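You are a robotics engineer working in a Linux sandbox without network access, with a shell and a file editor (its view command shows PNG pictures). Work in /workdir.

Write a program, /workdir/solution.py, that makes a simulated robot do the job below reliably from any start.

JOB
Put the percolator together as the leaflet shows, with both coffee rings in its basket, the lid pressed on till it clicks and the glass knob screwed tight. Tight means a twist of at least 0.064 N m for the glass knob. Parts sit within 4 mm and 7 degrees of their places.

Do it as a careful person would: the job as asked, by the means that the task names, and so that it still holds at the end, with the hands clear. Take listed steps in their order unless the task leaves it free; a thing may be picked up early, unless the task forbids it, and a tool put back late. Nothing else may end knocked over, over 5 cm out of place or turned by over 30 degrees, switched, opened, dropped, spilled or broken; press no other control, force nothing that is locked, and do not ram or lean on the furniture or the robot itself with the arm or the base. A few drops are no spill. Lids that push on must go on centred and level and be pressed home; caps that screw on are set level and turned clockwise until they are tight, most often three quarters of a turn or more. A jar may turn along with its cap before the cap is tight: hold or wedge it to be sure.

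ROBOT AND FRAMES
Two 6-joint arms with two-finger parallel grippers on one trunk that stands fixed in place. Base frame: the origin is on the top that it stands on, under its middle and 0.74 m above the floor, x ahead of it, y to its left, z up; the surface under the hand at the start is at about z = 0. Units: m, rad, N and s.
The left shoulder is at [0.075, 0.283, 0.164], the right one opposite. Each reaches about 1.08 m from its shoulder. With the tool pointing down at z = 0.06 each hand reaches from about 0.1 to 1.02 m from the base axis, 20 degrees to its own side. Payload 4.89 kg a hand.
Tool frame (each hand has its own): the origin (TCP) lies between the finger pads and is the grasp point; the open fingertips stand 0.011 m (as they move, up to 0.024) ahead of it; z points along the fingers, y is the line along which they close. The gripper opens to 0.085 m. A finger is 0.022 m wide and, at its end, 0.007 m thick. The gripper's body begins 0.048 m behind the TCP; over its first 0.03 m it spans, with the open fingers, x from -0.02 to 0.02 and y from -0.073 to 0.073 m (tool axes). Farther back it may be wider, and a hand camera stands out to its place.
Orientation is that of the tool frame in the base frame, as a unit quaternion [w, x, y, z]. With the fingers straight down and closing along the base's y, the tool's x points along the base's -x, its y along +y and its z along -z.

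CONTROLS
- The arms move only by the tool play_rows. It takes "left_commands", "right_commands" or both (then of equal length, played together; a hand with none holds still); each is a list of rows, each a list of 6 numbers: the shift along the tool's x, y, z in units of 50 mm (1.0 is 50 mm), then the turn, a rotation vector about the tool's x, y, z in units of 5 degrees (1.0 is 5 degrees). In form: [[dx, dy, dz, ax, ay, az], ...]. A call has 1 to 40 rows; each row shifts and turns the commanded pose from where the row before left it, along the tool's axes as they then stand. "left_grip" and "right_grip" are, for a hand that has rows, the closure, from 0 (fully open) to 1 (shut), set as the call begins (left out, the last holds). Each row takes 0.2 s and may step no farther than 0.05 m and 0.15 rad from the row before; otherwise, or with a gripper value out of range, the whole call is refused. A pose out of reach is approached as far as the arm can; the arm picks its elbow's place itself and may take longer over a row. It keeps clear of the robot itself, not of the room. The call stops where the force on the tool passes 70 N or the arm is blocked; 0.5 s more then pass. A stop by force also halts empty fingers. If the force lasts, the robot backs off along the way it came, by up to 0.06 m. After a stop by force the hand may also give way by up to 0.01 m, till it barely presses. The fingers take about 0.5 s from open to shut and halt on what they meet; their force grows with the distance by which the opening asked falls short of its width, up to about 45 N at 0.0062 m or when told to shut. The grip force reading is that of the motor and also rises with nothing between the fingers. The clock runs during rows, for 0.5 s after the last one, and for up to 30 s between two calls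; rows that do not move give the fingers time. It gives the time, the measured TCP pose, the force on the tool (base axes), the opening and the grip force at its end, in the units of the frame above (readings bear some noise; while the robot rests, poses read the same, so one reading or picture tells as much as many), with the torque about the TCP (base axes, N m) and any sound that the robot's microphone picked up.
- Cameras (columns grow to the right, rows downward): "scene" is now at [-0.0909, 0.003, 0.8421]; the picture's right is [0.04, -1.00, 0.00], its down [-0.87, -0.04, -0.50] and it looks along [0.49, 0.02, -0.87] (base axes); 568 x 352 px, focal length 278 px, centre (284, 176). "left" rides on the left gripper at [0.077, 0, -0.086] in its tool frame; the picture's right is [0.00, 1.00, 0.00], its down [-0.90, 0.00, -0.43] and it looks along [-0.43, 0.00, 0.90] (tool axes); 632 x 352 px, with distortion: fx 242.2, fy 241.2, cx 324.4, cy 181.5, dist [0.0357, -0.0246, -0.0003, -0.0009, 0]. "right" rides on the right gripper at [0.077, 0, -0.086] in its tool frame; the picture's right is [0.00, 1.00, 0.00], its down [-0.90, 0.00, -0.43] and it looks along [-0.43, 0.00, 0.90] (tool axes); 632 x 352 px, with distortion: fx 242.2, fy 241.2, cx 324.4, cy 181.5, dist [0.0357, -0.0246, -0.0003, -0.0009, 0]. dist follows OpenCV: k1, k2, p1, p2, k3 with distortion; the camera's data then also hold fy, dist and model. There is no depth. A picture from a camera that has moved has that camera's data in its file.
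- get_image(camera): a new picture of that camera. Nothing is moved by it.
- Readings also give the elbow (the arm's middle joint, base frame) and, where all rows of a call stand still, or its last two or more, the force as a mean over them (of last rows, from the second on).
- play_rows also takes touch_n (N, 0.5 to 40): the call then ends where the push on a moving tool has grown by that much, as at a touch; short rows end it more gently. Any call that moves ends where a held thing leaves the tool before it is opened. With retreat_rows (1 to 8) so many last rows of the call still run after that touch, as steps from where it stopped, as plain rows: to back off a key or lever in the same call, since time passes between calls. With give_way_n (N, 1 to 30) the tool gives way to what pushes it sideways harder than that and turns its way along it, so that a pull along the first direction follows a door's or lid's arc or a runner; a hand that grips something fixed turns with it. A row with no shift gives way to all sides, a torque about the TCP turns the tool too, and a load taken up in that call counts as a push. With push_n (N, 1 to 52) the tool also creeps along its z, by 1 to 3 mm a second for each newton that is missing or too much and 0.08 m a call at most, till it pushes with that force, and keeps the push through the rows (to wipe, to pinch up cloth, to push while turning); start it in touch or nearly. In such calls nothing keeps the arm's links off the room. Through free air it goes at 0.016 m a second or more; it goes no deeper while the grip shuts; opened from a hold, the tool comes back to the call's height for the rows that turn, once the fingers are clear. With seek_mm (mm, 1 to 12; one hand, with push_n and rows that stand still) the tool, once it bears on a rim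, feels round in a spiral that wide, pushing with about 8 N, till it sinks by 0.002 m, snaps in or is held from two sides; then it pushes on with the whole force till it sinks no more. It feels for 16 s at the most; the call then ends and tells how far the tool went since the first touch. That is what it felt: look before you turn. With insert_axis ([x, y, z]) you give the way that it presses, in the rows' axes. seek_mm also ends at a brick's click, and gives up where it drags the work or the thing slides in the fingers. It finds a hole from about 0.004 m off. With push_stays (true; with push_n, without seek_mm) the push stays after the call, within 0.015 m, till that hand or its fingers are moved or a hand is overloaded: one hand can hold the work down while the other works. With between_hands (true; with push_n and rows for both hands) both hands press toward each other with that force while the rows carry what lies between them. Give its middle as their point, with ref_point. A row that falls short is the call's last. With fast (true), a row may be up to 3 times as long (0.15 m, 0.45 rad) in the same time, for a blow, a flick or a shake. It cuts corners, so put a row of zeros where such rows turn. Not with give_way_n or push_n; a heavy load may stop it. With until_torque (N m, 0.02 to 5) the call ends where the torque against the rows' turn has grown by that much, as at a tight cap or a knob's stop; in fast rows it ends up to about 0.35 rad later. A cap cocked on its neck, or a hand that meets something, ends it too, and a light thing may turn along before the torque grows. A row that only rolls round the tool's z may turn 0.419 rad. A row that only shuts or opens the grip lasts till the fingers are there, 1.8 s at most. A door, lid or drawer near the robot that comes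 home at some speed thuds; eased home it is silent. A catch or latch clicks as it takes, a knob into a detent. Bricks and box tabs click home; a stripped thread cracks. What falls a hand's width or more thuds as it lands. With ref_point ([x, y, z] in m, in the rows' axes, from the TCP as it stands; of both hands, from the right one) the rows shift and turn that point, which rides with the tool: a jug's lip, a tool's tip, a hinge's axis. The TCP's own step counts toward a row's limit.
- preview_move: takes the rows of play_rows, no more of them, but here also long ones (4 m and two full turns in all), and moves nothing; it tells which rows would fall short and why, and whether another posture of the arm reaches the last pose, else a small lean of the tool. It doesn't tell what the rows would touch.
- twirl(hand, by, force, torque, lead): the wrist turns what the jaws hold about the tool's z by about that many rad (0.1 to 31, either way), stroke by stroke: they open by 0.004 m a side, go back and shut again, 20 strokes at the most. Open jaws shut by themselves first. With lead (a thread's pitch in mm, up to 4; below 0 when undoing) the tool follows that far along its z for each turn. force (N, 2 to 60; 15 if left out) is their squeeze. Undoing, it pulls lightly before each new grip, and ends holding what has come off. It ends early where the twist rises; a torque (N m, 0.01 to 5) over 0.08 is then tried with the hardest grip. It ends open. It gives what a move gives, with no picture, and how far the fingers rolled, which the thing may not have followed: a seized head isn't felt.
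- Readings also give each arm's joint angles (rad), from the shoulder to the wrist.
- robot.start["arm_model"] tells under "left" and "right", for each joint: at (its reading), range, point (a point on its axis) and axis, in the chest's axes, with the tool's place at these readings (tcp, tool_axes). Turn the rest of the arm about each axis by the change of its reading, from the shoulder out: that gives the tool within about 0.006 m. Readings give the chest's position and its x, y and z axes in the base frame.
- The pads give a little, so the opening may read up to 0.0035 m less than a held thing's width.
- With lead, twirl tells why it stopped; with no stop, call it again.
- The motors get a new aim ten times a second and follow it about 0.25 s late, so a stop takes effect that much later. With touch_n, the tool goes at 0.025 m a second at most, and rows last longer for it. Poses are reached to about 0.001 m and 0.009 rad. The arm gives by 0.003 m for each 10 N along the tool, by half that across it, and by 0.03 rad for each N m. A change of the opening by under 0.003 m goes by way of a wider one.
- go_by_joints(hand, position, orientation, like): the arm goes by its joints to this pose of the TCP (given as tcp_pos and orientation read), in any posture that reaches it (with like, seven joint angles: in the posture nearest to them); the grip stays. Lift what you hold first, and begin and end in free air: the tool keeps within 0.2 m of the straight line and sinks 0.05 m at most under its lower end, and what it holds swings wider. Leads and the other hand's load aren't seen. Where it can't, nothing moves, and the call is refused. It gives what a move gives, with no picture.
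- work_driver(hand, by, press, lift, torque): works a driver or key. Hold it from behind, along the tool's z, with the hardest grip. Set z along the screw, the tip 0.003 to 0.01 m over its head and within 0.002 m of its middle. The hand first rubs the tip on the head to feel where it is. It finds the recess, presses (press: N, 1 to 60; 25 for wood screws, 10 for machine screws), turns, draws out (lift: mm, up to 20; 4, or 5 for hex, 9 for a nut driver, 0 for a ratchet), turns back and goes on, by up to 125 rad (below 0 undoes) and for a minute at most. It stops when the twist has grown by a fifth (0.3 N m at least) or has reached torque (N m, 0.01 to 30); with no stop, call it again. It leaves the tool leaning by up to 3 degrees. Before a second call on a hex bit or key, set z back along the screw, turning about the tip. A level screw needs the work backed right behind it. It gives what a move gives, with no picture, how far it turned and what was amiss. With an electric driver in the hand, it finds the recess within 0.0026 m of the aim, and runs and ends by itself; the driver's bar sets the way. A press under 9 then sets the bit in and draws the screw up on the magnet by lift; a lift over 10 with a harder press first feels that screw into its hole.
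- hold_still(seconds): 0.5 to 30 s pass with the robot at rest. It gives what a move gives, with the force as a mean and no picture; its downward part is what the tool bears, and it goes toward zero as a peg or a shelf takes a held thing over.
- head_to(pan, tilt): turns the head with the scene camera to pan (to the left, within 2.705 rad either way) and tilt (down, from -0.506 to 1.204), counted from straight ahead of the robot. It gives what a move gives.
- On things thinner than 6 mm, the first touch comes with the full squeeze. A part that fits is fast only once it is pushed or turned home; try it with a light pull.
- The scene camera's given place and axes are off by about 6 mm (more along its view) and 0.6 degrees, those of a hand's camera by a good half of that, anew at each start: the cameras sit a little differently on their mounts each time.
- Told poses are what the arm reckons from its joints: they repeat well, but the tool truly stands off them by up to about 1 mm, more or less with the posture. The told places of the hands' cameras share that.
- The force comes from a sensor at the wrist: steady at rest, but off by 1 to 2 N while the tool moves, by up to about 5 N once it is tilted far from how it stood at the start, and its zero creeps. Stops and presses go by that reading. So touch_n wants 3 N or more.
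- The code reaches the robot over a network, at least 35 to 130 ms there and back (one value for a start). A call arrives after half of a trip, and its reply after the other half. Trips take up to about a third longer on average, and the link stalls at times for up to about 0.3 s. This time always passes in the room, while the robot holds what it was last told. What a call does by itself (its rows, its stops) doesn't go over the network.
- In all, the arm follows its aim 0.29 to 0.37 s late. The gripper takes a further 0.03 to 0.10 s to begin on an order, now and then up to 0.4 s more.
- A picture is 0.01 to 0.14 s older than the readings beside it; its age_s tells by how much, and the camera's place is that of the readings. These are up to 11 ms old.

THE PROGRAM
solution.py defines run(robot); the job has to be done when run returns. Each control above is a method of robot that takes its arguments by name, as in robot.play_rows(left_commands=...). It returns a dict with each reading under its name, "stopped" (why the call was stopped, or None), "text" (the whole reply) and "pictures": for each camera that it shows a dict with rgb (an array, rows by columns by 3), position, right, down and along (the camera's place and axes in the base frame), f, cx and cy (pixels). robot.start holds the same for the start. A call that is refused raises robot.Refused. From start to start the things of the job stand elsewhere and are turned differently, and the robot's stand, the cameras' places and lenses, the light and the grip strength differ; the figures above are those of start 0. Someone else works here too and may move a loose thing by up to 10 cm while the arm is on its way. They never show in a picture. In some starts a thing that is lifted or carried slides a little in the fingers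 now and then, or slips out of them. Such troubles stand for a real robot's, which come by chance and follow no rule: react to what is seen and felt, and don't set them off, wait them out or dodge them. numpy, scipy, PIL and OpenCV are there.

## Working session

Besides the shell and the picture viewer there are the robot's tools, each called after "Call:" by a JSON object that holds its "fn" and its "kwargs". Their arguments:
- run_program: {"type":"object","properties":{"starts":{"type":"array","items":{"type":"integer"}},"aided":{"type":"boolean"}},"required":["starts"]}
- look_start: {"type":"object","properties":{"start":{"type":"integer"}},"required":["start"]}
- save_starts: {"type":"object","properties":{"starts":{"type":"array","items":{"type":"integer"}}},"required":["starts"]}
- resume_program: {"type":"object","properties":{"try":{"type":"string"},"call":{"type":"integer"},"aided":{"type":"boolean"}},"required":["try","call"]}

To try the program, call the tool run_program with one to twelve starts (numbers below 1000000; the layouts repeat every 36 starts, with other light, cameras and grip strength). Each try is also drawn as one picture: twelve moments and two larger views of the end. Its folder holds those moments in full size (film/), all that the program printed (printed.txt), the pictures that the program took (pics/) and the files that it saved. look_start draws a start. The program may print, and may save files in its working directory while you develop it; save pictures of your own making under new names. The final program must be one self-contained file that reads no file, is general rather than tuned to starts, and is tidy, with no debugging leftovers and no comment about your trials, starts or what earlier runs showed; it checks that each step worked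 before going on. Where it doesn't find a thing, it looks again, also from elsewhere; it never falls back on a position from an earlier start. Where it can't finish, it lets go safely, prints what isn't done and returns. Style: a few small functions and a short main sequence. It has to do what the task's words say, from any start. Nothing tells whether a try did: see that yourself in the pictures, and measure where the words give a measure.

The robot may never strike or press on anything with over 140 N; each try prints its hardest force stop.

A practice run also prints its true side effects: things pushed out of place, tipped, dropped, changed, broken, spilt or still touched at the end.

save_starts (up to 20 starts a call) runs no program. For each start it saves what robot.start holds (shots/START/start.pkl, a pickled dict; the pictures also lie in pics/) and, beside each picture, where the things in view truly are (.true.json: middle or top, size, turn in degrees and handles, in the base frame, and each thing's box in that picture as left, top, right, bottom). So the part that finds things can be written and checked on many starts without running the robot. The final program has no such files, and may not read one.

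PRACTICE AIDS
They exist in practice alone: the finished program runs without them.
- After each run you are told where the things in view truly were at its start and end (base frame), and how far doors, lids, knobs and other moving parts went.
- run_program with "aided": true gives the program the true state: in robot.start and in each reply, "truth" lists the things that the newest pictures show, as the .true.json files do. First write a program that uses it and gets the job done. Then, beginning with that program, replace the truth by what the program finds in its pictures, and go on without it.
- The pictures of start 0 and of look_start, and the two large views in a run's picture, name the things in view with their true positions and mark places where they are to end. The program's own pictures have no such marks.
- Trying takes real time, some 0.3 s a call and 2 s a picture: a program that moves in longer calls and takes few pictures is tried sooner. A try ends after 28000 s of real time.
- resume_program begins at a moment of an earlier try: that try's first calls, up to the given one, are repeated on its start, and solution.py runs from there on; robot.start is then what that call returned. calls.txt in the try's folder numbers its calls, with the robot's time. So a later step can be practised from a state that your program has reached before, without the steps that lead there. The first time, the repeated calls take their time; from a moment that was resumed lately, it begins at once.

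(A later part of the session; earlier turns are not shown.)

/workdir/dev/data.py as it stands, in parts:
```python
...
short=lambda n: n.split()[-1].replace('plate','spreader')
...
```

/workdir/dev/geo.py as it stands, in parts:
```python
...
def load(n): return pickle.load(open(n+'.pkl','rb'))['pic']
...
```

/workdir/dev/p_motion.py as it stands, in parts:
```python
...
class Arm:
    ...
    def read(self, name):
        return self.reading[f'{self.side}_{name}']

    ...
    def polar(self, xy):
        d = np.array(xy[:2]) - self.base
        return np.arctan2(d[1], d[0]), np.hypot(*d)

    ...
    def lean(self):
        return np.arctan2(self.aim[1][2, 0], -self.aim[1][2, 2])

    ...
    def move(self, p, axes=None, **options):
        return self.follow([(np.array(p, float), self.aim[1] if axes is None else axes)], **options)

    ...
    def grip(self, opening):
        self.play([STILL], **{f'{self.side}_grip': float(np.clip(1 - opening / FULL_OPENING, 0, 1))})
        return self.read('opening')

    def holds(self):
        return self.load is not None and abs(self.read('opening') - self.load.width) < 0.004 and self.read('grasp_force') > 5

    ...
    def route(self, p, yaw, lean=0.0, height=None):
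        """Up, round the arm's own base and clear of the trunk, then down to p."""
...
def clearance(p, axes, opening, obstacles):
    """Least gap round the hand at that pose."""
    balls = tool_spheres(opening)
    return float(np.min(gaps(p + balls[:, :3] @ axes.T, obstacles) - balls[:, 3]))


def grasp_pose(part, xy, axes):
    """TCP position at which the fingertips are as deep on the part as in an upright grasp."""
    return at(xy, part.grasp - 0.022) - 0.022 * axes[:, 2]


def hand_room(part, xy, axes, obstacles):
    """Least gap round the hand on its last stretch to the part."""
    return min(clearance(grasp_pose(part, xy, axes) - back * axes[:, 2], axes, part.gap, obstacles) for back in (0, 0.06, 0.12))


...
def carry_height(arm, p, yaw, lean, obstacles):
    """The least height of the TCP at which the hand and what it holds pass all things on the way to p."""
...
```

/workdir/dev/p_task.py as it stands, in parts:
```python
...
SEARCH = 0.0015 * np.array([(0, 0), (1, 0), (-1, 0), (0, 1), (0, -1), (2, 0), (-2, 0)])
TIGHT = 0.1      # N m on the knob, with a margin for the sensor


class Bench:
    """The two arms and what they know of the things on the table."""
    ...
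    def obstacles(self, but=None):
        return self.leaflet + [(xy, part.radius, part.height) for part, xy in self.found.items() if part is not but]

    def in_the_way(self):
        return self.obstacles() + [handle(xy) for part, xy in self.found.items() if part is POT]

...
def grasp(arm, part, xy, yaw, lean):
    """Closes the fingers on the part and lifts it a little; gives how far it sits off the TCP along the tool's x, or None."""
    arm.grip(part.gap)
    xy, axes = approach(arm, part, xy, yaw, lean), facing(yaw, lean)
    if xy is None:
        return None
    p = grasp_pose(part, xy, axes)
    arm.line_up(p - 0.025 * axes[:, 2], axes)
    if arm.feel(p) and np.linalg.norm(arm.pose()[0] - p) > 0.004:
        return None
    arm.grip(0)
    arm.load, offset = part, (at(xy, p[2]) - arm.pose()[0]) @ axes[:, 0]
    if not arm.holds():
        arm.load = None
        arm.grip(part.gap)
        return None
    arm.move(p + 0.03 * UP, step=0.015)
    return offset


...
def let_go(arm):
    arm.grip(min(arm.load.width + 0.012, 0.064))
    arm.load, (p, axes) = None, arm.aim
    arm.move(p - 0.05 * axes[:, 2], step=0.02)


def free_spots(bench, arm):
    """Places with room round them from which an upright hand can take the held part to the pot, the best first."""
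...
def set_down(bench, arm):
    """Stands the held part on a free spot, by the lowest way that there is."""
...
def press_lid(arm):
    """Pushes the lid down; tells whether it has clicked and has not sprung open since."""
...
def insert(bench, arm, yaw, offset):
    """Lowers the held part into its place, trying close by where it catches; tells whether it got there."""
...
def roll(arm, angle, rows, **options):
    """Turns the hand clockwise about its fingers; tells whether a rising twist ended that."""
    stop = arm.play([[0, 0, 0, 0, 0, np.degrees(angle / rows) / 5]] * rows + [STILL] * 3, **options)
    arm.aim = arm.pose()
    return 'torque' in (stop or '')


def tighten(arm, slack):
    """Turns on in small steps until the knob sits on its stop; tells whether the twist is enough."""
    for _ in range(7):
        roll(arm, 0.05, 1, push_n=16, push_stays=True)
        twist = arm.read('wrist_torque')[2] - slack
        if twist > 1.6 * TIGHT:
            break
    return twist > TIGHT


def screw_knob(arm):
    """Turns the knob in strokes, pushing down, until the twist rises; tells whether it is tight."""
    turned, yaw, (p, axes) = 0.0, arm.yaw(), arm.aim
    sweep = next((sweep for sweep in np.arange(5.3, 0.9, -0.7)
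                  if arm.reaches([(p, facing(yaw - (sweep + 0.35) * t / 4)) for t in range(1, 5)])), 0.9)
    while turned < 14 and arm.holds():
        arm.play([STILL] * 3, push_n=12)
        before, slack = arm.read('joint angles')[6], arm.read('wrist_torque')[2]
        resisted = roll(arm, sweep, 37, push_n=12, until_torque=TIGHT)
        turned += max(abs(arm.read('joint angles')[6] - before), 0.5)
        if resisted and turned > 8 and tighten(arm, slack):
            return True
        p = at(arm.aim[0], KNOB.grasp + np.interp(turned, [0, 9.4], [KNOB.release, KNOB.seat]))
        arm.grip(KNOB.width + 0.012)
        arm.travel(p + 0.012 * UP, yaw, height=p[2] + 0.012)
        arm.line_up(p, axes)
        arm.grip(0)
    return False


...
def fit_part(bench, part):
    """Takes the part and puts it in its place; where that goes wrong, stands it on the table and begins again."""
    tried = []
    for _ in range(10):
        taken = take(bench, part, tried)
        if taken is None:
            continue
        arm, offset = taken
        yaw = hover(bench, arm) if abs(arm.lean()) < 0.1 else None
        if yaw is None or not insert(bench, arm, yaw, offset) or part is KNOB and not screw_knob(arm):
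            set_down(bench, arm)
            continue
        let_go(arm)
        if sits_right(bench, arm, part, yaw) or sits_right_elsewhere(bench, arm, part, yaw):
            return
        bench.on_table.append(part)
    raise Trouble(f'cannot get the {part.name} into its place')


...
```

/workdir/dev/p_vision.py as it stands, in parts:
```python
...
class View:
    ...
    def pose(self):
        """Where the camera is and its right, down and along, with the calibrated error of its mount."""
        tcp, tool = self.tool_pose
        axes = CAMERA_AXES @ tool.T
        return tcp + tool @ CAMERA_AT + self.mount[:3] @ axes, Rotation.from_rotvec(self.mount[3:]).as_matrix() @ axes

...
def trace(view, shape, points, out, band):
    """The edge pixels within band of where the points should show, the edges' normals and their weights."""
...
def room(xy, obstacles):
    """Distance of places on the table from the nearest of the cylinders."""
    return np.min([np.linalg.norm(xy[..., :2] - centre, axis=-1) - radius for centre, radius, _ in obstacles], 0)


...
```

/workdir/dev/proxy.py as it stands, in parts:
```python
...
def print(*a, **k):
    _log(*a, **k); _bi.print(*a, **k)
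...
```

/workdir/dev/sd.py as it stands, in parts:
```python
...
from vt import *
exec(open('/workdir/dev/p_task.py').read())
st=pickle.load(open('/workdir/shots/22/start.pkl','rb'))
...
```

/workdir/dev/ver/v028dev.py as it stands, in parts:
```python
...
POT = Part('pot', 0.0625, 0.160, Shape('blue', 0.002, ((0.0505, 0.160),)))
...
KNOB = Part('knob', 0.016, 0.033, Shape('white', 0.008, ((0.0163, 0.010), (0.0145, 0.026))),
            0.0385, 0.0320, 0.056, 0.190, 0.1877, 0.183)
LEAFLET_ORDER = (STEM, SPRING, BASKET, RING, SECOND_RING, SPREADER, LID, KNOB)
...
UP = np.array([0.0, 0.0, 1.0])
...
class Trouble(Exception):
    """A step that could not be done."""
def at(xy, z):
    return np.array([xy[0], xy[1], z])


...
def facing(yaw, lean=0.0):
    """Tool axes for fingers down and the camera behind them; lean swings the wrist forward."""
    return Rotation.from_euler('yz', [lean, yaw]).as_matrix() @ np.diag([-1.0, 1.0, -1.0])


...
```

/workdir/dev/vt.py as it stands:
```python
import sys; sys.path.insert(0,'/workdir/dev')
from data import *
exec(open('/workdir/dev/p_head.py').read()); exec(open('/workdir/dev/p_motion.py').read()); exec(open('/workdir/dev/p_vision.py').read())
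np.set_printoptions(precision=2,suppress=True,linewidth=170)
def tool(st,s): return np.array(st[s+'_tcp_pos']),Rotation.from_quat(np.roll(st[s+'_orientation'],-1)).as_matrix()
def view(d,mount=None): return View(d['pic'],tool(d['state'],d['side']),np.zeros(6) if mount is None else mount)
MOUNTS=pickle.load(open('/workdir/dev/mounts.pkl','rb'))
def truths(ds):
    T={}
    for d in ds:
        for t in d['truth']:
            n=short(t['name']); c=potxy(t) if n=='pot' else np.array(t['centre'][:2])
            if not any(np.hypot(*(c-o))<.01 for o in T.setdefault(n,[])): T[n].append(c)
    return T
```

Call:
{"fn": "run_program", "kwargs": {"starts": [68,69,70,71,72,73,74,75,76,77,78,79], "aided": true}}

```text
start 68: the program ran to its end; ended at 679 s after 407 calls; force stops 0; side effects: none; picture: runs/030_start68/film.png
truly, at the start (base frame, m): percolator pot middle [0.205, -0.072, 0.08], turned 51.0 degrees; pump stem middle [0.39, -0.023, 0.084], turned -27.0 degrees; basket spring middle [0.344, 0.207, 0.01], turned -4.0 degrees; coffee basket middle [0.488, 0.312, 0.027], turned -23.0 degrees; coffee filter ring middle [0.253, 0.212, 0.011], turned -78.0 degrees; coffee filter ring middle [0.225, 0.418, 0.011], turned -65.0 degrees; spreader plate middle [0.458, -0.355, 0.011], turned 137.0 degrees; percolator lid middle [0.075, -0.285, 0.019], turned 1.0 degrees; glass knob middle [0.472, -0.158, 0.016], turned -38.0 degrees; percolator leaflet middle [0.625, 0.009, 0.133], turned -90.0 degrees
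truly, at the end (base frame, m): percolator pot middle [0.209, -0.071, 0.08], turned 47.0 degrees; pump stem middle [0.199, -0.082, 0.088], turned -25.0 degrees; coffee basket middle [0.2, -0.082, 0.115], turned -90.0 degrees; coffee filter ring middle [0.199, -0.082, 0.103], turned -135.0 degrees; coffee filter ring middle [0.2, -0.082, 0.125], turned 162.0 degrees; spreader plate middle [0.2, -0.082, 0.147], turned -171.0 degrees; percolator lid middle [0.199, -0.083, 0.171], turned -10.0 degrees; glass knob middle [0.199, -0.083, 0.199], turned -39.0 degrees
The percolator is put together.

start 69: the program ran to its end; ended at 621 s after 383 calls; force stops 0; side effects: none; picture: runs/030_start69/film.png
truly, at the start (base frame, m): percolator pot middle [0.392, -0.032, 0.08], turned 158.0 degrees; pump stem middle [0.466, 0.352, 0.084], turned -87.0 degrees; coffee basket middle [0.334, 0.222, 0.027], turned -169.0 degrees; coffee filter ring middle [0.172, 0.139, 0.011], turned -142.0 degrees; coffee filter ring middle [0.19, 0.294, 0.011], turned -117.0 degrees; spreader plate middle [0.216, -0.153, 0.011], turned -16.0 degrees; percolator lid middle [0.41, -0.424, 0.019], turned 177.0 degrees; glass knob middle [0.314, -0.346, 0.016], turned -130.0 degrees; percolator leaflet middle [0.629, 0.051, 0.133], turned -89.0 degrees
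truly, at the end (base frame, m): percolator pot middle [0.395, -0.031, 0.08], turned 157.0 degrees; pump stem middle [0.409, -0.036, 0.088], turned -141.0 degrees; coffee basket middle [0.409, -0.036, 0.115], turned 163.0 degrees; coffee filter ring middle [0.408, -0.035, 0.103], turned -145.0 degrees; coffee filter ring middle [0.409, -0.035, 0.125], turned -175.0 degrees; spreader plate middle [0.409, -0.036, 0.147], turned -13.0 degrees; percolator lid middle [0.408, -0.036, 0.171], turned -129.0 degrees; glass knob middle [0.408, -0.036, 0.199], turned -100.0 degrees; percolator leaflet middle [0.629, 0.051, 0.133], turned -89.0 degrees
The percolator is put together.

start 70: the program ran to its end; ended at 697 s after 437 calls; force stops 0; side effects: none; picture: runs/030_start70/film.png
truly, at the start (base frame, m): percolator pot middle [0.242, -0.056, 0.08], turned 22.0 degrees; pump stem middle [0.291, 0.162, 0.084], turned 21.0 degrees; basket spring middle [0.523, 0.126, 0.01], turned -12.0 degrees; coffee basket middle [0.369, 0.313, 0.027], turned -58.0 degrees; coffee filter ring middle [0.111, 0.219, 0.011], turned -40.0 degrees; coffee filter ring middle [0.414, 0.076, 0.011], turned 39.0 degrees; spreader plate middle [0.2, -0.333, 0.011], turned 22.0 degrees; percolator lid middle [0.392, -0.41, 0.019], turned 153.0 degrees; glass knob middle [0.157, -0.231, 0.016], turned -41.0 degrees; percolator leaflet middle [0.581, -0.172, 0.133], turned -91.0 degrees
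truly, at the end (base frame, m): percolator pot middle [0.243, -0.057, 0.08], turned 20.0 degrees; pump stem middle [0.23, -0.062, 0.088], turned -11.0 degrees; coffee basket middle [0.23, -0.062, 0.115], turned -121.0 degrees; coffee filter ring middle [0.23, -0.061, 0.125], turned -71.0 degrees; coffee filter ring middle [0.231, -0.062, 0.103], turned 15.0 degrees; spreader plate middle [0.23, -0.061, 0.147], turned 95.0 degrees; percolator lid middle [0.229, -0.062, 0.171], turned -140.0 degrees; glass knob middle [0.229, -0.062, 0.199], turned -51.0 degrees; percolator leaflet middle [0.581, -0.172, 0.133], turned -91.0 degrees
The percolator is put together.

start 71: the program ran to its end; ended at 753 s after 433 calls; force stops 0; side effects: none; picture: runs/030_start71/film.png
truly, at the start (base frame, m): percolator pot middle [0.207, -0.018, 0.08], turned -172.0 degrees; pump stem middle [0.303, 0.206, 0.084], turned -105.0 degrees; coffee basket middle [0.367, 0.457, 0.027], turned 159.0 degrees; coffee filter ring middle [0.552, 0.267, 0.011], turned -106.0 degrees; coffee filter ring middle [0.154, 0.131, 0.011], turned 87.0 degrees; spreader plate middle [0.205, -0.194, 0.011], turned 15.0 degrees; percolator lid middle [0.385, -0.326, 0.019], turned -64.0 degrees; glass knob middle [0.392, -0.155, 0.016], turned -33.0 degrees; percolator leaflet middle [0.627, -0.027, 0.133], turned -97.0 degrees
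truly, at the end (base frame, m): percolator pot middle [0.208, -0.017, 0.08], turned -174.0 degrees; percolator lid middle [0.223, -0.015, 0.171], turned -9.0 degrees; glass knob middle [0.223, -0.015, 0.199], turned -101.0 degrees
The percolator is put together.

start 72: the program ran to its end; ended at 612 s after 359 calls; force stops 0; side effects: none; picture: runs/030_start72/film.png
truly, at the start (base frame, m): percolator pot middle [0.324, 0.0, 0.08], turned 176.0 degrees; pump stem middle [0.236, 0.218, 0.084], turned -51.0 degrees; coffee basket middle [0.526, 0.391, 0.027], turned 126.0 degrees; coffee filter ring middle [0.379, 0.289, 0.011], turned -6.0 degrees; coffee filter ring middle [0.363, 0.408, 0.011], turned 131.0 degrees; spreader plate middle [0.233, -0.173, 0.011], turned 100.0 degrees; percolator lid middle [0.353, -0.285, 0.019], turned -84.0 degrees; glass knob middle [0.486, -0.155, 0.016], turned -150.0 degrees; percolator leaflet middle [0.65, 0.0, 0.133], turned -84.0 degrees
truly, at the end (base frame, m): percolator pot middle [0.324, 0.002, 0.08], turned 174.0 degrees; pump stem middle [0.34, 0.0, 0.088], turned -77.0 degrees; coffee basket middle [0.34, 0.0, 0.115], turned 69.0 degrees; coffee filter ring middle [0.339, 0.001, 0.125], turned -44.0 degrees; coffee filter ring middle [0.339, 0.0, 0.103], turned 65.0 degrees; spreader plate middle [0.339, 0.001, 0.147], turned 111.0 degrees; percolator lid middle [0.34, 0.0, 0.171], turned -45.0 degrees; glass knob middle [0.34, 0.0, 0.199], turned -152.0 degrees
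The percolator is put together.

start 73: the program ran to its end; ended at 837 s after 494 calls; force stops 0; side effects: none; picture: runs/030_start73/film.png
truly, at the start (base frame, m): percolator pot middle [0.309, 0.098, 0.08], turned 16.0 degrees; pump stem middle [0.355, 0.255, 0.084], turned 175.0 degrees; basket spring middle [0.255, 0.422, 0.01], turned 63.0 degrees; coffee basket middle [0.476, 0.256, 0.027], turned 22.0 degrees; coffee filter ring middle [0.432, 0.443, 0.011], turned 1.0 degrees; spreader plate middle [0.181, -0.293, 0.011], turned 66.0 degrees; percolator lid middle [0.367, -0.281, 0.019], turned 122.0 degrees; glass knob middle [0.252, -0.159, 0.016], turned -173.0 degrees; percolator leaflet middle [0.602, -0.041, 0.133], turned -84.0 degrees
truly, at the end (base frame, m): percolator pot middle [0.311, 0.099, 0.08], turned 14.0 degrees; pump stem middle [0.297, 0.095, 0.088], turned 122.0 degrees; spreader plate middle [0.296, 0.096, 0.147], turned 120.0 degrees; percolator lid middle [0.296, 0.096, 0.171], turned 112.0 degrees; glass knob middle [0.296, 0.096, 0.199], turned 179.0 degrees; percolator leaflet middle [0.602, -0.041, 0.133], turned -84.0 degrees
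The percolator is put together.

start 74: the program ran to its end; ended at 691 s after 421 calls; force stops 0; side effects: none; picture: runs/030_start74/film.png
truly, at the start (base frame, m): percolator pot middle [0.317, 0.057, 0.08], turned 15.0 degrees; pump stem middle [0.327, 0.212, 0.084], turned -165.0 degrees; basket spring middle [0.413, 0.363, 0.01], turned 135.0 degrees; coffee basket middle [0.374, 0.496, 0.027], turned 157.0 degrees; coffee filter ring middle [0.342, 0.334, 0.011], turned 50.0 degrees; coffee filter ring middle [0.25, 0.313, 0.011], turned 175.0 degrees; spreader plate middle [0.121, 0.175, 0.011], turned 163.0 degrees; percolator lid middle [0.153, -0.203, 0.019], turned -126.0 degrees; glass knob middle [0.173, 0.005, 0.016], turned -61.0 degrees; percolator leaflet middle [0.599, 0.19, 0.133], turned -91.0 degrees
truly, at the end (base frame, m): percolator pot middle [0.318, 0.057, 0.08], turned 16.0 degrees; spreader plate middle [0.303, 0.053, 0.147], turned 170.0 degrees; percolator lid middle [0.304, 0.053, 0.171], turned -115.0 degrees; glass knob middle [0.304, 0.053, 0.199], turned -53.0 degrees; percolator leaflet middle [0.599, 0.19, 0.133], turned -91.0 degrees
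The percolator is put together.

start 75: the program ran to its end; ended at 682 s after 412 calls; force stops 0; side effects: none; picture: runs/030_start75/film.png
truly, at the start (base frame, m): percolator pot middle [0.226, -0.046, 0.08], turned 179.0 degrees; pump stem middle [0.122, 0.159, 0.084], turned 125.0 degrees; basket spring middle [0.395, 0.185, 0.01], turned -38.0 degrees; coffee basket middle [0.341, 0.29, 0.027], turned -91.0 degrees; coffee filter ring middle [0.457, -0.014, 0.011], turned 179.0 degrees; coffee filter ring middle [0.2, 0.361, 0.011], turned -138.0 degrees; spreader plate middle [0.295, -0.231, 0.011], turned -55.0 degrees; percolator lid middle [0.443, -0.237, 0.019], turned 158.0 degrees; glass knob middle [0.194, -0.226, 0.016], turned 117.0 degrees; percolator leaflet middle [0.648, 0.04, 0.133], turned -86.0 degrees
truly, at the end (base frame, m): percolator pot middle [0.228, -0.045, 0.08], turned -179.0 degrees; pump stem middle [0.243, -0.045, 0.088], turned 119.0 degrees; coffee basket middle [0.243, -0.044, 0.115], turned -142.0 degrees; coffee filter ring middle [0.242, -0.044, 0.103], turned -173.0 degrees; coffee filter ring middle [0.243, -0.043, 0.125], turned 143.0 degrees; spreader plate middle [0.242, -0.044, 0.147], turned 2.0 degrees; percolator lid middle [0.243, -0.045, 0.171], turned -169.0 degrees; glass knob middle [0.243, -0.045, 0.199], turned 122.0 degrees
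The percolator is put together.

start 76: the program ran to its end; ended at 668 s after 413 calls; force stops 0; side effects: none; picture: runs/030_start76/film.png
truly, at the start (base frame, m): percolator pot middle [0.294, -0.053, 0.08], turned -158.0 degrees; pump stem middle [0.307, 0.197, 0.084], turned -51.0 degrees; basket spring middle [0.388, 0.07, 0.01], turned -89.0 degrees; coffee basket middle [0.431, 0.157, 0.027], turned 90.0 degrees; coffee filter ring middle [0.303, 0.327, 0.011], turned -117.0 degrees; coffee filter ring middle [0.112, 0.171, 0.011], turned -6.0 degrees; spreader plate middle [0.249, -0.265, 0.011], turned 33.0 degrees; percolator lid middle [0.413, -0.301, 0.019], turned 49.0 degrees; glass knob middle [0.083, -0.188, 0.016], turned -175.0 degrees; percolator leaflet middle [0.67, -0.088, 0.133], turned -91.0 degrees
truly, at the end (base frame, m): percolator pot middle [0.296, -0.051, 0.08], turned -161.0 degrees; pump stem middle [0.31, -0.047, 0.088], turned -86.0 degrees; coffee basket middle [0.31, -0.047, 0.115], turned 55.0 degrees; coffee filter ring middle [0.31, -0.047, 0.125], turned -178.0 degrees; coffee filter ring middle [0.31, -0.047, 0.103], turned -13.0 degrees; spreader plate middle [0.31, -0.047, 0.147], turned 60.0 degrees; percolator lid middle [0.31, -0.046, 0.171], turned 88.0 degrees; glass knob middle [0.31, -0.046, 0.199], turned 163.0 degrees; percolator leaflet middle [0.67, -0.088, 0.133], turned -91.0 degrees
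The percolator is put together.

start 77: the program ran to its end; ended at 686 s after 411 calls; force stops 0; side effects: none; picture: runs/030_start77/film.png
truly, at the start (base frame, m): percolator pot middle [0.176, -0.119, 0.08], turned -159.0 degrees; pump stem middle [0.434, 0.001, 0.084], turned -149.0 degrees; basket spring middle [0.429, 0.313, 0.01], turned -138.0 degrees; coffee basket middle [0.295, 0.152, 0.027], turned -118.0 degrees; coffee filter ring middle [0.38, -0.162, 0.011], turned -77.0 degrees; coffee filter ring middle [0.093, 0.262, 0.011], turned 124.0 degrees; spreader plate middle [0.227, -0.293, 0.011], turned 2.0 degrees; percolator lid middle [0.367, -0.456, 0.019], turned -129.0 degrees; glass knob middle [0.417, -0.288, 0.016], turned 117.0 degrees; percolator leaflet middle [0.619, -0.035, 0.133], turned -94.0 degrees
truly, at the end (base frame, m): percolator pot middle [0.176, -0.118, 0.08], turned -160.0 degrees; pump stem middle [0.19, -0.113, 0.088], turned -177.0 degrees; coffee basket middle [0.191, -0.113, 0.115], turned -154.0 degrees; coffee filter ring middle [0.19, -0.114, 0.103], turned -75.0 degrees; coffee filter ring middle [0.191, -0.113, 0.125], turned 85.0 degrees; spreader plate middle [0.191, -0.113, 0.147], turned -35.0 degrees; percolator lid middle [0.191, -0.113, 0.171], turned -56.0 degrees; glass knob middle [0.191, -0.113, 0.199], turned 134.0 degrees
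The percolator is put together.

start 78: the program ran to its end; ended at 700 s after 425 calls; force stops 0; side effects: none; picture: runs/030_start78/film.png
truly, at the start (base frame, m): percolator pot middle [0.253, -0.017, 0.08], turned -165.0 degrees; pump stem middle [0.191, 0.235, 0.084], turned 117.0 degrees; basket spring middle [0.407, 0.032, 0.01], turned 63.0 degrees; coffee basket middle [0.348, 0.288, 0.027], turned 100.0 degrees; coffee filter ring middle [0.489, 0.112, 0.011], turned -157.0 degrees; coffee filter ring middle [0.227, 0.474, 0.011], turned -22.0 degrees; spreader plate middle [0.314, -0.265, 0.011], turned -172.0 degrees; percolator lid middle [0.45, -0.059, 0.019], turned 22.0 degrees; glass knob middle [0.463, -0.251, 0.016], turned 45.0 degrees; percolator leaflet middle [0.648, 0.012, 0.133], turned -89.0 degrees
truly, at the end (base frame, m): percolator pot middle [0.254, -0.016, 0.08], turned -164.0 degrees; percolator lid middle [0.268, -0.011, 0.171], turned 29.0 degrees; glass knob middle [0.268, -0.011, 0.199], turned 10.0 degrees
The percolator is put together.

start 79: the program ran to its end; ended at 737 s after 437 calls; force stops 0; side effects: none; picture: runs/030_start79/film.png
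truly, at the start (base frame, m): percolator pot middle [0.326, 0.044, 0.08], turned 3.0 degrees; pump stem middle [0.071, 0.185, 0.084], turned -58.0 degrees; basket spring middle [0.172, -0.024, 0.01], turned -30.0 degrees; coffee basket middle [0.33, 0.382, 0.027], turned -122.0 degrees; coffee filter ring middle [0.402, -0.142, 0.011], turned -27.0 degrees; coffee filter ring middle [0.291, 0.236, 0.011], turned 175.0 degrees; spreader plate middle [0.185, -0.265, 0.011], turned 160.0 degrees; percolator lid middle [0.353, -0.311, 0.019], turned 108.0 degrees; glass knob middle [0.259, -0.446, 0.016], turned -67.0 degrees; percolator leaflet middle [0.605, 0.049, 0.133], turned -90.0 degrees
truly, at the end (base frame, m): percolator pot middle [0.327, 0.044, 0.08], turned 2.0 degrees; pump stem middle [0.313, 0.043, 0.088], turned -43.0 degrees; coffee basket middle [0.312, 0.043, 0.115], turned -99.0 degrees; coffee filter ring middle [0.313, 0.044, 0.125], turned -1.0 degrees; coffee filter ring middle [0.312, 0.043, 0.103], turned 142.0 degrees; spreader plate middle [0.313, 0.043, 0.147], turned -144.0 degrees; percolator lid middle [0.312, 0.043, 0.171], turned 154.0 degrees; glass knob middle [0.312, 0.043, 0.199], turned 11.0 degrees; percolator leaflet middle [0.605, 0.049, 0.133], turned -90.0 degrees
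The percolator is put together.
```

```bash
cd /workdir; cp solution.py dev/ver/v030dev.py; python dev/rep.py 030 2>&1 | cut -c1-330 | grep -v '^approach\|^calib'
```

```text
030_start68 | locates | 2 | setdowns | 2
030_start69 | locates | 2 | setdowns | 1
030_start70 | locates | 2 | setdowns | 3
030_start71 | locates | 4 | setdowns | 1 | #173 t=288.3 [basket]>take>grasp>move [0.3666, 0.4568, 0.0897] w=0.0  the held thing left the tool; the commanded p | #176 hover left -> None | #363 see approach knob h 0.079 s 0.00 q 0.03 NONE err [21.8, -9.1] z 0.0 tilt 0 | #363 take knob -> None
030_start72 | locates | 2 | setdowns | 0
030_start73 | locates | 4 | setdowns | 4 | #145 t=240.5 [spring]>set_down>travel [0.3646, 0.3791, 0.0629] w=0.0  the held thing left the tool; the commanded p | #387 t=626.3 [lid]>hover>travel [0.3716, -0.2742, 0.2644] w=0.0  the held thing left the tool; the commanded p | #387 hover right -> None
030_start74 | locates | 3 | setdowns | 1 | #348 see approach knob h 0.079 s 0.00 q 0.03 NONE err [-18.0, -53.9] z 0.0 tilt 0 | #348 take knob -> None
030_start75 | locates | 2 | setdowns | 2
030_start76 | locates | 2 | setdowns | 2
030_start77 | locates | 2 | setdowns | 2
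030_start78 | locates | 3 | setdowns | 2 | #349 t=538.0 [knob]>take>grasp>move [0.463, -0.2521, 0.0684] w=0.0  the held thing left the tool; the commanded p | #352 hover right -> None
030_start79 | locates | 3 | setdowns | 2 | #168 see approach basket h 0.102 s 0.00 q 0.02 NONE err [25.9, 56.4] z 0.0 tilt 0 | #168 take basket -> None
hover lid 12 s min 0.70 med 0.78 q min 0.620 x 0.0±0.6 (1.1) y -0.1±0.4 (1.3)
hover pot 84 s min 0.52 med 0.69 q min 0.420 x 0.0±0.5 (1.4) y 0.1±0.5 (1.1)
insert pot 36 s min 0.23 med 0.32 q min 0.000 x 0.0±0.0 (0.0) y 0.0±0.0 (0.0)
knob torque z 12 s min 0.12 med 0.30 q min 0.219 x 0.0±0.0 (0.0) y 0.0±0.0 (0.0)
sits_right basket 36 s min 0.84 med 0.89 q min 0.000 x 0.0±0.0 (0.0) y 0.0±0.0 (0.0)
sits_right knob 12 s min 0.59 med 0.70 q min 0.000 x 0.0±0.0 (0.0) y 0.0±0.0 (0.0)
sits_right lid 12 s min 0.60 med 0.81 q min 0.000 x 0.0±0.0 (0.0) y 0.0±0.0 (0.0)
sits_right pot 96 s min 0.29 med 0.62 q min 0.000 x 0.0±0.0 (0.0) y 0.0±0.0 (0.0)
sits_right spreader 12 s min 0.89 med 0.93 q min 0.000 x 0.0±0.0 (0.0) y 0.0±0.0 (0.0)
sits_right stem 24 s min 0.86 med 0.89 q min 0.000 x 0.0±0.0 (0.0) y 0.0±0.0 (0.0)
```

View /workdir/runs/030_start78/film.png

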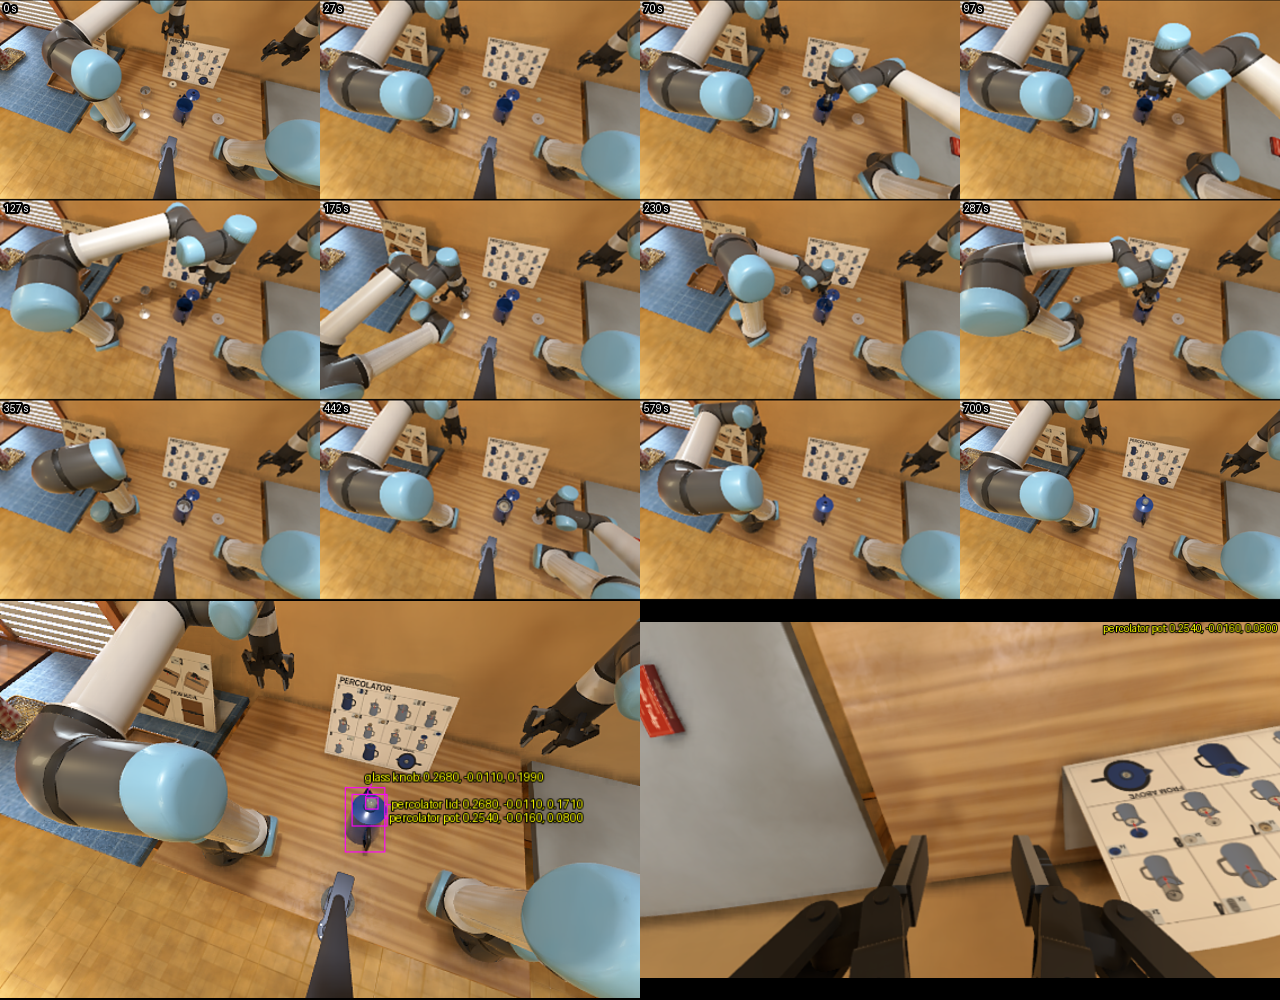

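```bash
cd /workdir; grep -l 'pop\|crack' runs/0{21,22,25,26,27,28,30}_*/log.txt; cat > dev/kn2.py <<'E'
import pickle,glob,sys,numpy as np
sys.path.insert(0,'/workdir/dev')
from data import short
for d in sorted(sum([glob.glob(f'/workdir/runs/{p}*') for p in sys.argv[1:]],[])):
    tr=pickle.load(open(d+'/trace.pkl','rb')); out=[]; slack=None; rel0=None
    for i,e in enumerate(tr):
        if 'screw_knob' not in e['where']: continue
        r=e['r']; s=e['side']; T={short(t['name']):t['yaw'] for t in r.get('truth') or []}; tq=r[s+'_wrist_torque'][2]
        if e['where'].endswith('screw_knob'): slack=tq; out.append('s%.2f'%tq)
        if e['where'].endswith('screw_knob>roll') and r['stopped']: L0=T.get('lid',0); K0=T.get('knob',0); out.append('stop')
        if 'tighten' in e['where']: out.append('%.2f'%(tq-slack)); L=T.get('lid',0); K=T.get('knob',0)
    if out: print(d[-7:].lstrip('_'),'g%.0f'%r[s+'_grasp_force'],*out,'lid %.0f'%((L0-L+180)%360-180))
E
python dev/kn2.py 026 027 028 030
```

```text
runs/025_start57/log.txt
start32 g22 s0.02 s0.01 stop 0.11 0.10 0.13 0.14 0.14 0.16 0.08 s-0.01 stop 0.16 0.13 0.14 0.16 0.15 0.14 0.16 lid 5
start36 g36 s0.05 s0.00 s0.02 stop 0.11 0.12 0.44 lid 2
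start38 g40 s-0.02 s-0.03 stop 0.14 0.15 0.13 0.18 lid 5
start40 g24 s0.00 s-0.03 stop s0.00 s0.02 s0.00 s0.00 s0.01 s0.00 s0.01 s-0.01 s0.01 s0.01 stop s0.02 s0.03 s-0.01 stop s0.05 s0.00 s0.01 stop 0.01 0.00 0.00 -0.01 -0.02 -0.04 -0.04 s-0.02 stop 0.05 0.03 0.02 0.04 0.03 0.01 0.01 s0.01 s0.01 s0.01 s0.01 s0.02 s0.04 s0.01 s0.01 s-0.01 s0.01 lid 0
start42 g42 s-0.01 s0.01 stop 0.11 0.12 0.12 0.31 lid 1
start43 g24 s0.03 s0.00 stop 0.11 0.13 0.11 0.35 lid 1
start44 g38 s0.00 s0.01 stop 0.11 0.11 0.16 0.28 lid 3
start45 g30 s0.01 s-0.01 stop 0.11 0.11 0.34 lid 0
start46 g27 s0.00 s0.00 stop 0.10 0.10 0.35 lid 1
start47 g21 s-0.02 s0.00 stop 0.11 0.09 0.09 0.10 0.13 0.13 0.14 lid 4
start48 g27 s0.00 s-0.01 stop 0.09 0.16 0.34 lid 1
start57 g44 s-0.01 s-0.01 stop 0.10 0.20 lid 0
start40 g25 s-0.02 s-0.01 stop 0.13 0.09 0.12 0.19 lid 1
start49 g23 s0.01 s-0.01 stop 0.12 0.13 0.12 0.15 0.14 0.14 0.12 lid 9
start5 g28 s0.03 s0.01 stop 0.10 0.11 0.12 0.34 lid 0
start50 g30 s0.00 s0.02 stop 0.08 0.10 0.29 lid 0
start51 g44 s-0.02 s0.01 stop 0.10 0.11 0.35 lid 1
start52 g38 s-0.01 s-0.02 stop 0.12 0.47 lid 1
start53 g40 s0.02 s0.00 stop 0.13 0.13 0.14 0.41 lid 1
start54 g25 s0.01 s-0.01 stop 0.12 0.13 0.15 0.17 lid 0
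start55 g30 s0.00 s-0.01 stop 0.12 0.13 0.16 0.18 lid 4
start56 g35 s0.03 s0.06 stop 0.07 0.11 0.31 lid 1
start60 g39 s-0.03 s-0.04 stop 0.28 lid 0
start2 g34 s0.00 s-0.01 stop 0.13 0.13 0.12 0.13 0.14 0.14 0.15 lid 6
start4 g39 s0.02 s0.02 stop 0.12 0.12 0.13 0.12 0.15 0.14 0.15 lid 7
start58 g20 s-0.03 s-0.04 stop 0.12 0.15 0.16 0.15 0.16 0.15 0.17 lid 11
start6 g25 s0.02 s-0.01 stop 0.13 0.10 0.11 0.13 0.16 0.18 lid 3
start61 g23 s0.00 s-0.02 stop 0.12 0.12 0.14 0.15 0.15 0.16 0.17 lid 6
start62 g35 s0.02 s0.00 stop 0.12 0.14 0.12 0.32 lid 0
start63 g36 s0.02 s0.02 stop 0.12 0.10 0.12 0.13 0.15 0.12 0.13 lid 14
start64 g21 s-0.03 s-0.04 stop 0.09 0.14 0.13 0.17 lid 1
start65 g32 s-0.01 s-0.03 stop 0.11 0.12 0.37 lid 0
start66 g26 s-0.02 s-0.03 stop 0.13 0.32 lid 1
start67 g43 s0.05 s0.05 stop 0.10 0.10 0.18 lid 3
start68 g40 s0.00 s0.02 stop 0.10 0.13 0.20 lid 3
start69 g40 s0.02 s0.01 stop 0.10 0.10 0.31 lid 1
start70 g30 s0.01 s-0.01 stop 0.13 0.13 0.15 0.41 lid 2
start71 g31 s-0.01 s0.00 stop 0.11 0.11 0.43 lid 1
start72 g43 s0.01 s0.02 stop 0.10 0.10 0.37 lid 1
start73 g23 s-0.02 s-0.03 stop 0.11 0.15 0.16 0.15 0.14 0.16 0.15 lid 11
start74 g24 s0.01 s0.01 stop 0.06 0.09 0.14 0.14 0.15 0.18 lid 5
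start75 g21 s-0.04 s-0.01 stop 0.07 0.07 0.14 0.25 lid 0
start76 g40 s-0.01 s-0.03 stop 0.13 0.14 0.36 lid 2
start77 g20 s0.03 s0.03 stop 0.09 0.11 0.25 lid 1
start78 g30 s0.02 s0.02 stop 0.10 0.08 0.10 0.33 lid 1
start79 g20 s0.04 s0.03 stop 0.11 0.10 0.26 lid 0
```

```bash
cd /workdir; grep -B3 -A6 'pop\|crack' runs/025_start57/log.txt | cut -c1-190
```

```text
#418 press_lid right -> False tcp [0.1339, -0.1082, 0.1985] torque [-0.41, 0.17, 0.0]
   #423 t=703.1 fit_part[lid]>insert>feel>move [0.1356, -0.1098, 0.1994] w=0.038  the force on the tool changed by as much as w
#425 press_lid right -> False tcp [0.135, -0.1102, 0.1988] torque [-0.41, 0.19, 0.01]
   #430 t=715.3 fit_part[lid]>insert>feel>move [0.133, -0.1107, 0.2003] w=0.038 ['heard: pop'] the force on the tool changed by as much as w
   #431 t=718.0 fit_part[lid]>insert>press_lid [0.1326, -0.1108, 0.1986] w=0.038 ['heard: snap'] 
#431 press_lid right -> True tcp [0.1326, -0.1108, 0.1986] torque [-0.41, 0.12, -0.04]
#431 insert right -> True tcp [0.1326, -0.1108, 0.1986] torque [-0.41, 0.12, -0.04]
   #435 see sits_right lid h 0.241 s 0.85 q 0.48 shift 3.1 err [-0.4, 0.4] z 0.152 tilt 0
#435 sits_right right lid -> True
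#436 plan_grasp right knob -> (0.0916, 0)
```

```bash
cd /workdir; python - <<'E'
p='dev/p_task.py'; s=open(p).read()
old=s[s.index("    for _ in range(7):\n        roll(arm, 0.05"):s.index("def screw_knob")]
new='''    twists = [0.0]
    while len(twists) <= 7 and twists[-1] < 1.6 * TIGHT:
        roll(arm, 0.05, 1, push_n=16, push_stays=True)
        twists.append(arm.read('wrist_torque')[2] - slack)
    return max(twists) > TIGHT


'''
s=s.replace(old,new)
s=s.replace('''tells whether it is tight."""
    turned''','''tells whether it is tight with the lid still on."""
    turned''')
s=s.replace("while turned < 14 and","while turned < 2 * THREAD and")
s=s.replace('''        if resisted and turned > 8 and tighten(arm, slack):
            return True
''','''        if turned > THREAD + (-1.4 if resisted else 0.6) and tighten(arm, slack):
            return 'pop' not in arm.heard or press_lid(arm)
''')
s=s.replace("[0, 9.4]","[0, THREAD]")
s=s.replace('''TIGHT = 0.1      # N m on the knob, with a margin for the sensor
''','''TIGHT = 0.1      # N m on the knob, with a margin for the sensor
THREAD = 9.4     # rad from where the knob takes to where it seats
''')
s=s.replace('''        if yaw is None or not insert(bench, arm, yaw, offset) or part is KNOB and not screw_knob(arm):
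            set_down(bench, arm)
            continue
        let_go(arm)
''','''        if yaw is None or not insert(bench, arm, yaw, offset):
            set_down(bench, arm)
            continue
        fast = part is not KNOB or screw_knob(arm)
        let_go(arm)
        if not fast:
            raise Trouble('the knob does not get tight')
''')
s=s.replace('''    if not arm.holds():
        arm.load = None
        arm.grip(part.gap)
        return None
    arm.move(p + 0.03 * UP, step=0.015)
    return offset
''','''    if arm.holds():
        arm.move(p + 0.03 * UP, step=0.015)
    if arm.holds():
        return offset
    arm.load = None
    arm.grip(part.gap)
    return None
''')
open(p,'w').write(s)
E
grep -h 'set_down \(left\|right\)' runs/0{27,28,30}_*/log.txt | awk '{print $NF}' | sort -n | tr '\n' ' '
```

```text
0.074 0.074 0.075 0.076 0.076 0.078 0.078 0.078 0.078 0.079 0.079 0.079 0.079 0.079 0.079 0.079 0.079 0.080 0.081 0.081 0.081 0.081 0.081 0.081 0.081 0.082 0.082 0.083 0.084 0.086 0.086 0.086 0.086 0.086 0.086 0.087 0.090 0.099 0.101 0.105 0.105 0.108 0.108 0.109 0.109 0.109 0.109 0.110 0.111 0.113 0.135 0.139 0.210 0.251 0.252 0.253 0.254 0.300 0.309 0.314 0.315 0.316 0.318 0.318 0.319 0.319 0.321 0.323 0.323 0.324 0.324 0.330 0.330 0.331 0.336 0.379 0.431 
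```

```bash
cd /workdir; python - <<'E'
import glob,re
for f in sorted(glob.glob('runs/0[23][078]_*/log.txt')):
    L=open(f).read().split('\n'); plan=None; slip=False
    for l in L:
        if 'locate' in l: loc=l
        if 'plan_grasp' in l: plan=l; slip=False
        if 'held thing left' in l or 'hover' in l and 'None' in l or 'insert' in l and 'False' in l: slip=True
        m=re.search(r'set_down (\w+) -> None at (.*) top (.*)',l)
        if m and float(m[3])>.2 and not slip:
            name=re.search(r'plan_grasp \w+ (.*) ->',plan)[1]
            print(f[5:16],plan.split('plan_grasp')[1],re.search(name+r':(\[.*?\])',loc)[1],'->',m[2],m[3],'pot',re.search(r'pot:(\[.*?\])',loc)[1])
E
```

```text
027_start5/  right spreader -> (0.3008, 0.25) [0.2264, -0.2933] -> [0.3381, -0.2567, 0.084] 0.318 pot [0.1899, -0.1142]
027_start50  left spring -> (-1.283, 0.25) [0.1095, 0.253] -> [0.3732, 0.1486, 0.0809] 0.252 pot [0.2093, 0.0286]
027_start51  right spreader -> (1.058, 0.42) [0.1381, -0.2814] -> [0.3883, -0.4652, 0.0816] 0.254 pot [0.2712, -0.0248]
027_start52  right spreader -> (0.945, 0.25) [0.186, -0.2457] -> [0.2942, -0.2076, 0.0837] 0.319 pot [0.1803, -0.0463]
027_start53  left spring -> (-0.168, -0.4) [0.2523, 0.0493] -> [0.153, 0.0688, 0.0772] 0.253 pot [0.3541, 0.0579]
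027_start54  right spreader -> (0.9324, 0.25) [0.1878, -0.2478] -> [0.3524, -0.1275, 0.0834] 0.318 pot [0.1599, -0.0488]
027_start55  right knob -> (1.089, 0.25) [0.1595, -0.2296] -> [0.3143, -0.2087, 0.0862] 0.324 pot [0.1607, -0.0743]
027_start56  right knob -> (0.5199, 0.25) [0.2218, -0.3274] -> [0.3574, -0.3135, 0.0865] 0.324 pot [0.2863, -0.1269]
028_start65  left first ring -> (-0.5939, 0.25) [0.2408, 0.2979] -> [0.3364, 0.271, 0.0792] 0.316 pot [0.2524, 0.0887]
028_start7/  left first ring -> (-0.2055, 0) [0.2902, 0.2362] -> [0.2595, -0.1399, 0.0811] 0.315 pot [0.3104, 0.0428]
030_start68  right lid -> (1.463, 0.42) [0.0746, -0.2849] -> [0.345, -0.2657, 0.1022] 0.336 pot [0.1954, -0.0833]
030_start70  right knob -> (1.094, 0.25) [0.1579, -0.2306] -> [0.3352, -0.2306, 0.0861] 0.323 pot [0.2284, -0.061]
030_start73  left first ring -> (-0.6158, 0.58) [0.1591, 0.3499] -> [0.3777, 0.329, 0.0805] 0.251 pot [0.2951, 0.0948]
030_start75  right knob -> (0.9621, 0.25) [0.1954, -0.2257] -> [0.3152, -0.2287, 0.0865] 0.323 pot [0.2406, -0.0461]
030_start77  right spreader -> (0.3057, 0.25) [0.2267, -0.2918] -> [0.3374, -0.2554, 0.0841] 0.319 pot [0.1895, -0.1132]
```

```bash
cd /workdir; cat > dev/sd.py <<'E'
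import sys,re; sys.path.insert(0,'/workdir/dev')
from vt import *
exec(open('/workdir/dev/p_task.py').read())
NAME={p.name:p for p in (POT,)+LEAFLET_ORDER}
def cases():
    for run in sorted(glob.glob('/workdir/runs/027*')+glob.glob('/workdir/runs/028*')+glob.glob('/workdir/runs/030*')):
        tr={e['n']:e for e in pickle.load(open(run+'/trace.pkl','rb'))}; found={}
        t=[t for e in tr.values() for t in e['r'].get('truth') or [] if t['name']=='percolator leaflet'][0]
        turn=Rotation.from_euler('z',t['yaw']+90,degrees=True); mid=at(t['centre'],0)
        leaf=[((mid+turn.apply([x,y,0]))[:2],0.02,0.265*min(1.0,(0.1165-abs(x))/0.0965)) for x in np.linspace(-0.08,0.08,5) for y in np.linspace(-0.195,0.195,17)]
        for l in open(run+'/log.txt'):
            if ' locate ' in l: found={NAME[a]:np.array(eval(b)) for a,b in re.findall(r'([a-z][a-z ]*):(\[.*?\])',l)}
            m=re.match(r'#(\d+) take (.*) -> \((\w+)',l)
            if m:
                part=NAME[m[2]]; found.pop(part,None)
                class R: start=pickle.load(open('/workdir/shots/0/start.pkl','rb'))
                b=Bench(R); a=b.arms[m[3]=='left']; a.reading=tr[int(m[1])]['r']; a.aim=a.pose(); a.load=part; b.found=dict(found); b.leaflet=leaf
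                if abs(a.lean())>.1: yield run[-11:],b,a
if __name__=='__main__':
  n=h=0
  for run,b,a in cases():
    part,(angle,_),lean,obs,ways=a.load,a.polar(a.aim[0]),a.lean(),b.in_the_way(),[]
    for xy in free_spots(b,a):
        yaw=a.yaw()+a.polar(xy)[0]-angle; p=grasp_pose(part,xy,facing(yaw,lean))
        if len(ways)<30 and hand_room(part,xy,facing(yaw,lean),obs)>0.005: ways.append((carry_height(a,p+0.03*UP,yaw,lean,obs),xy,p,yaw))
    best=sorted(ways,key=lambda w:w[0]>part.grasp+.1)[0]; n+=1
    if best[0]>part.grasp+.1:
        h+=1; first=a.route(best[2],best[3],lean,part.grasp+.03)[0][0]
        print(run,part.name,'lean %.2f'%lean,'h %.2f'%best[0],'start clear %.3f'%clearance(*a.aim,part.gap,obs),'first wp %.3f'%clearance(first,a.aim[1],part.gap,obs),'foot %.3f'%(room(first,obs)-part.radius),'r %.2f'%a.polar(a.aim[0])[1],'hard %.3f'%clearance(first,a.aim[1],part.gap,b.obstacles()))
  print(n,h)
E
python dev/sd.py
```

```text
/027_start5 spreader lean 0.25 h 0.32 start clear -0.005 first wp -0.011 foot 0.021 r 0.21 hard 0.036
027_start50 spring lean 0.26 h 0.25 start clear 0.048 first wp -0.019 foot 0.049 r 0.18 hard 0.036
027_start51 spreader lean 0.42 h 0.25 start clear 0.045 first wp -0.020 foot 0.043 r 0.17 hard 0.036
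027_start52 spreader lean 0.24 h 0.32 start clear 0.016 first wp -0.009 foot 0.019 r 0.22 hard 0.038
027_start53 spring lean -0.39 h 0.25 start clear -0.013 first wp -0.013 foot -0.006 r 0.41 hard 0.029
027_start54 spreader lean 0.25 h 0.32 start clear 0.017 first wp -0.010 foot 0.024 r 0.22 hard 0.038
027_start55 knob lean 0.25 h 0.32 start clear -0.025 first wp -0.045 foot -0.005 r 0.22 hard -0.004
027_start56 knob lean 0.25 h 0.32 start clear 0.027 first wp -0.020 foot 0.040 r 0.19 hard 0.028
028_start65 first ring lean 0.25 h 0.32 start clear 0.021 first wp 0.002 foot 0.050 r 0.22 hard 0.049
030_start68 lid lean 0.42 h 0.34 start clear 0.024 first wp -0.040 foot -0.024 r 0.14 hard -0.002
030_start70 knob lean 0.25 h 0.32 start clear -0.006 first wp -0.035 foot 0.016 r 0.22 hard 0.012
030_start73 first ring lean 0.58 h 0.25 start clear 0.026 first wp -0.016 foot 0.043 r 0.13 hard 0.034
030_start75 knob lean 0.25 h 0.32 start clear -0.001 first wp -0.011 foot 0.042 r 0.24 hard 0.041
030_start77 spreader lean 0.25 h 0.32 start clear -0.005 first wp -0.012 foot 0.020 r 0.21 hard 0.036
66 14
```

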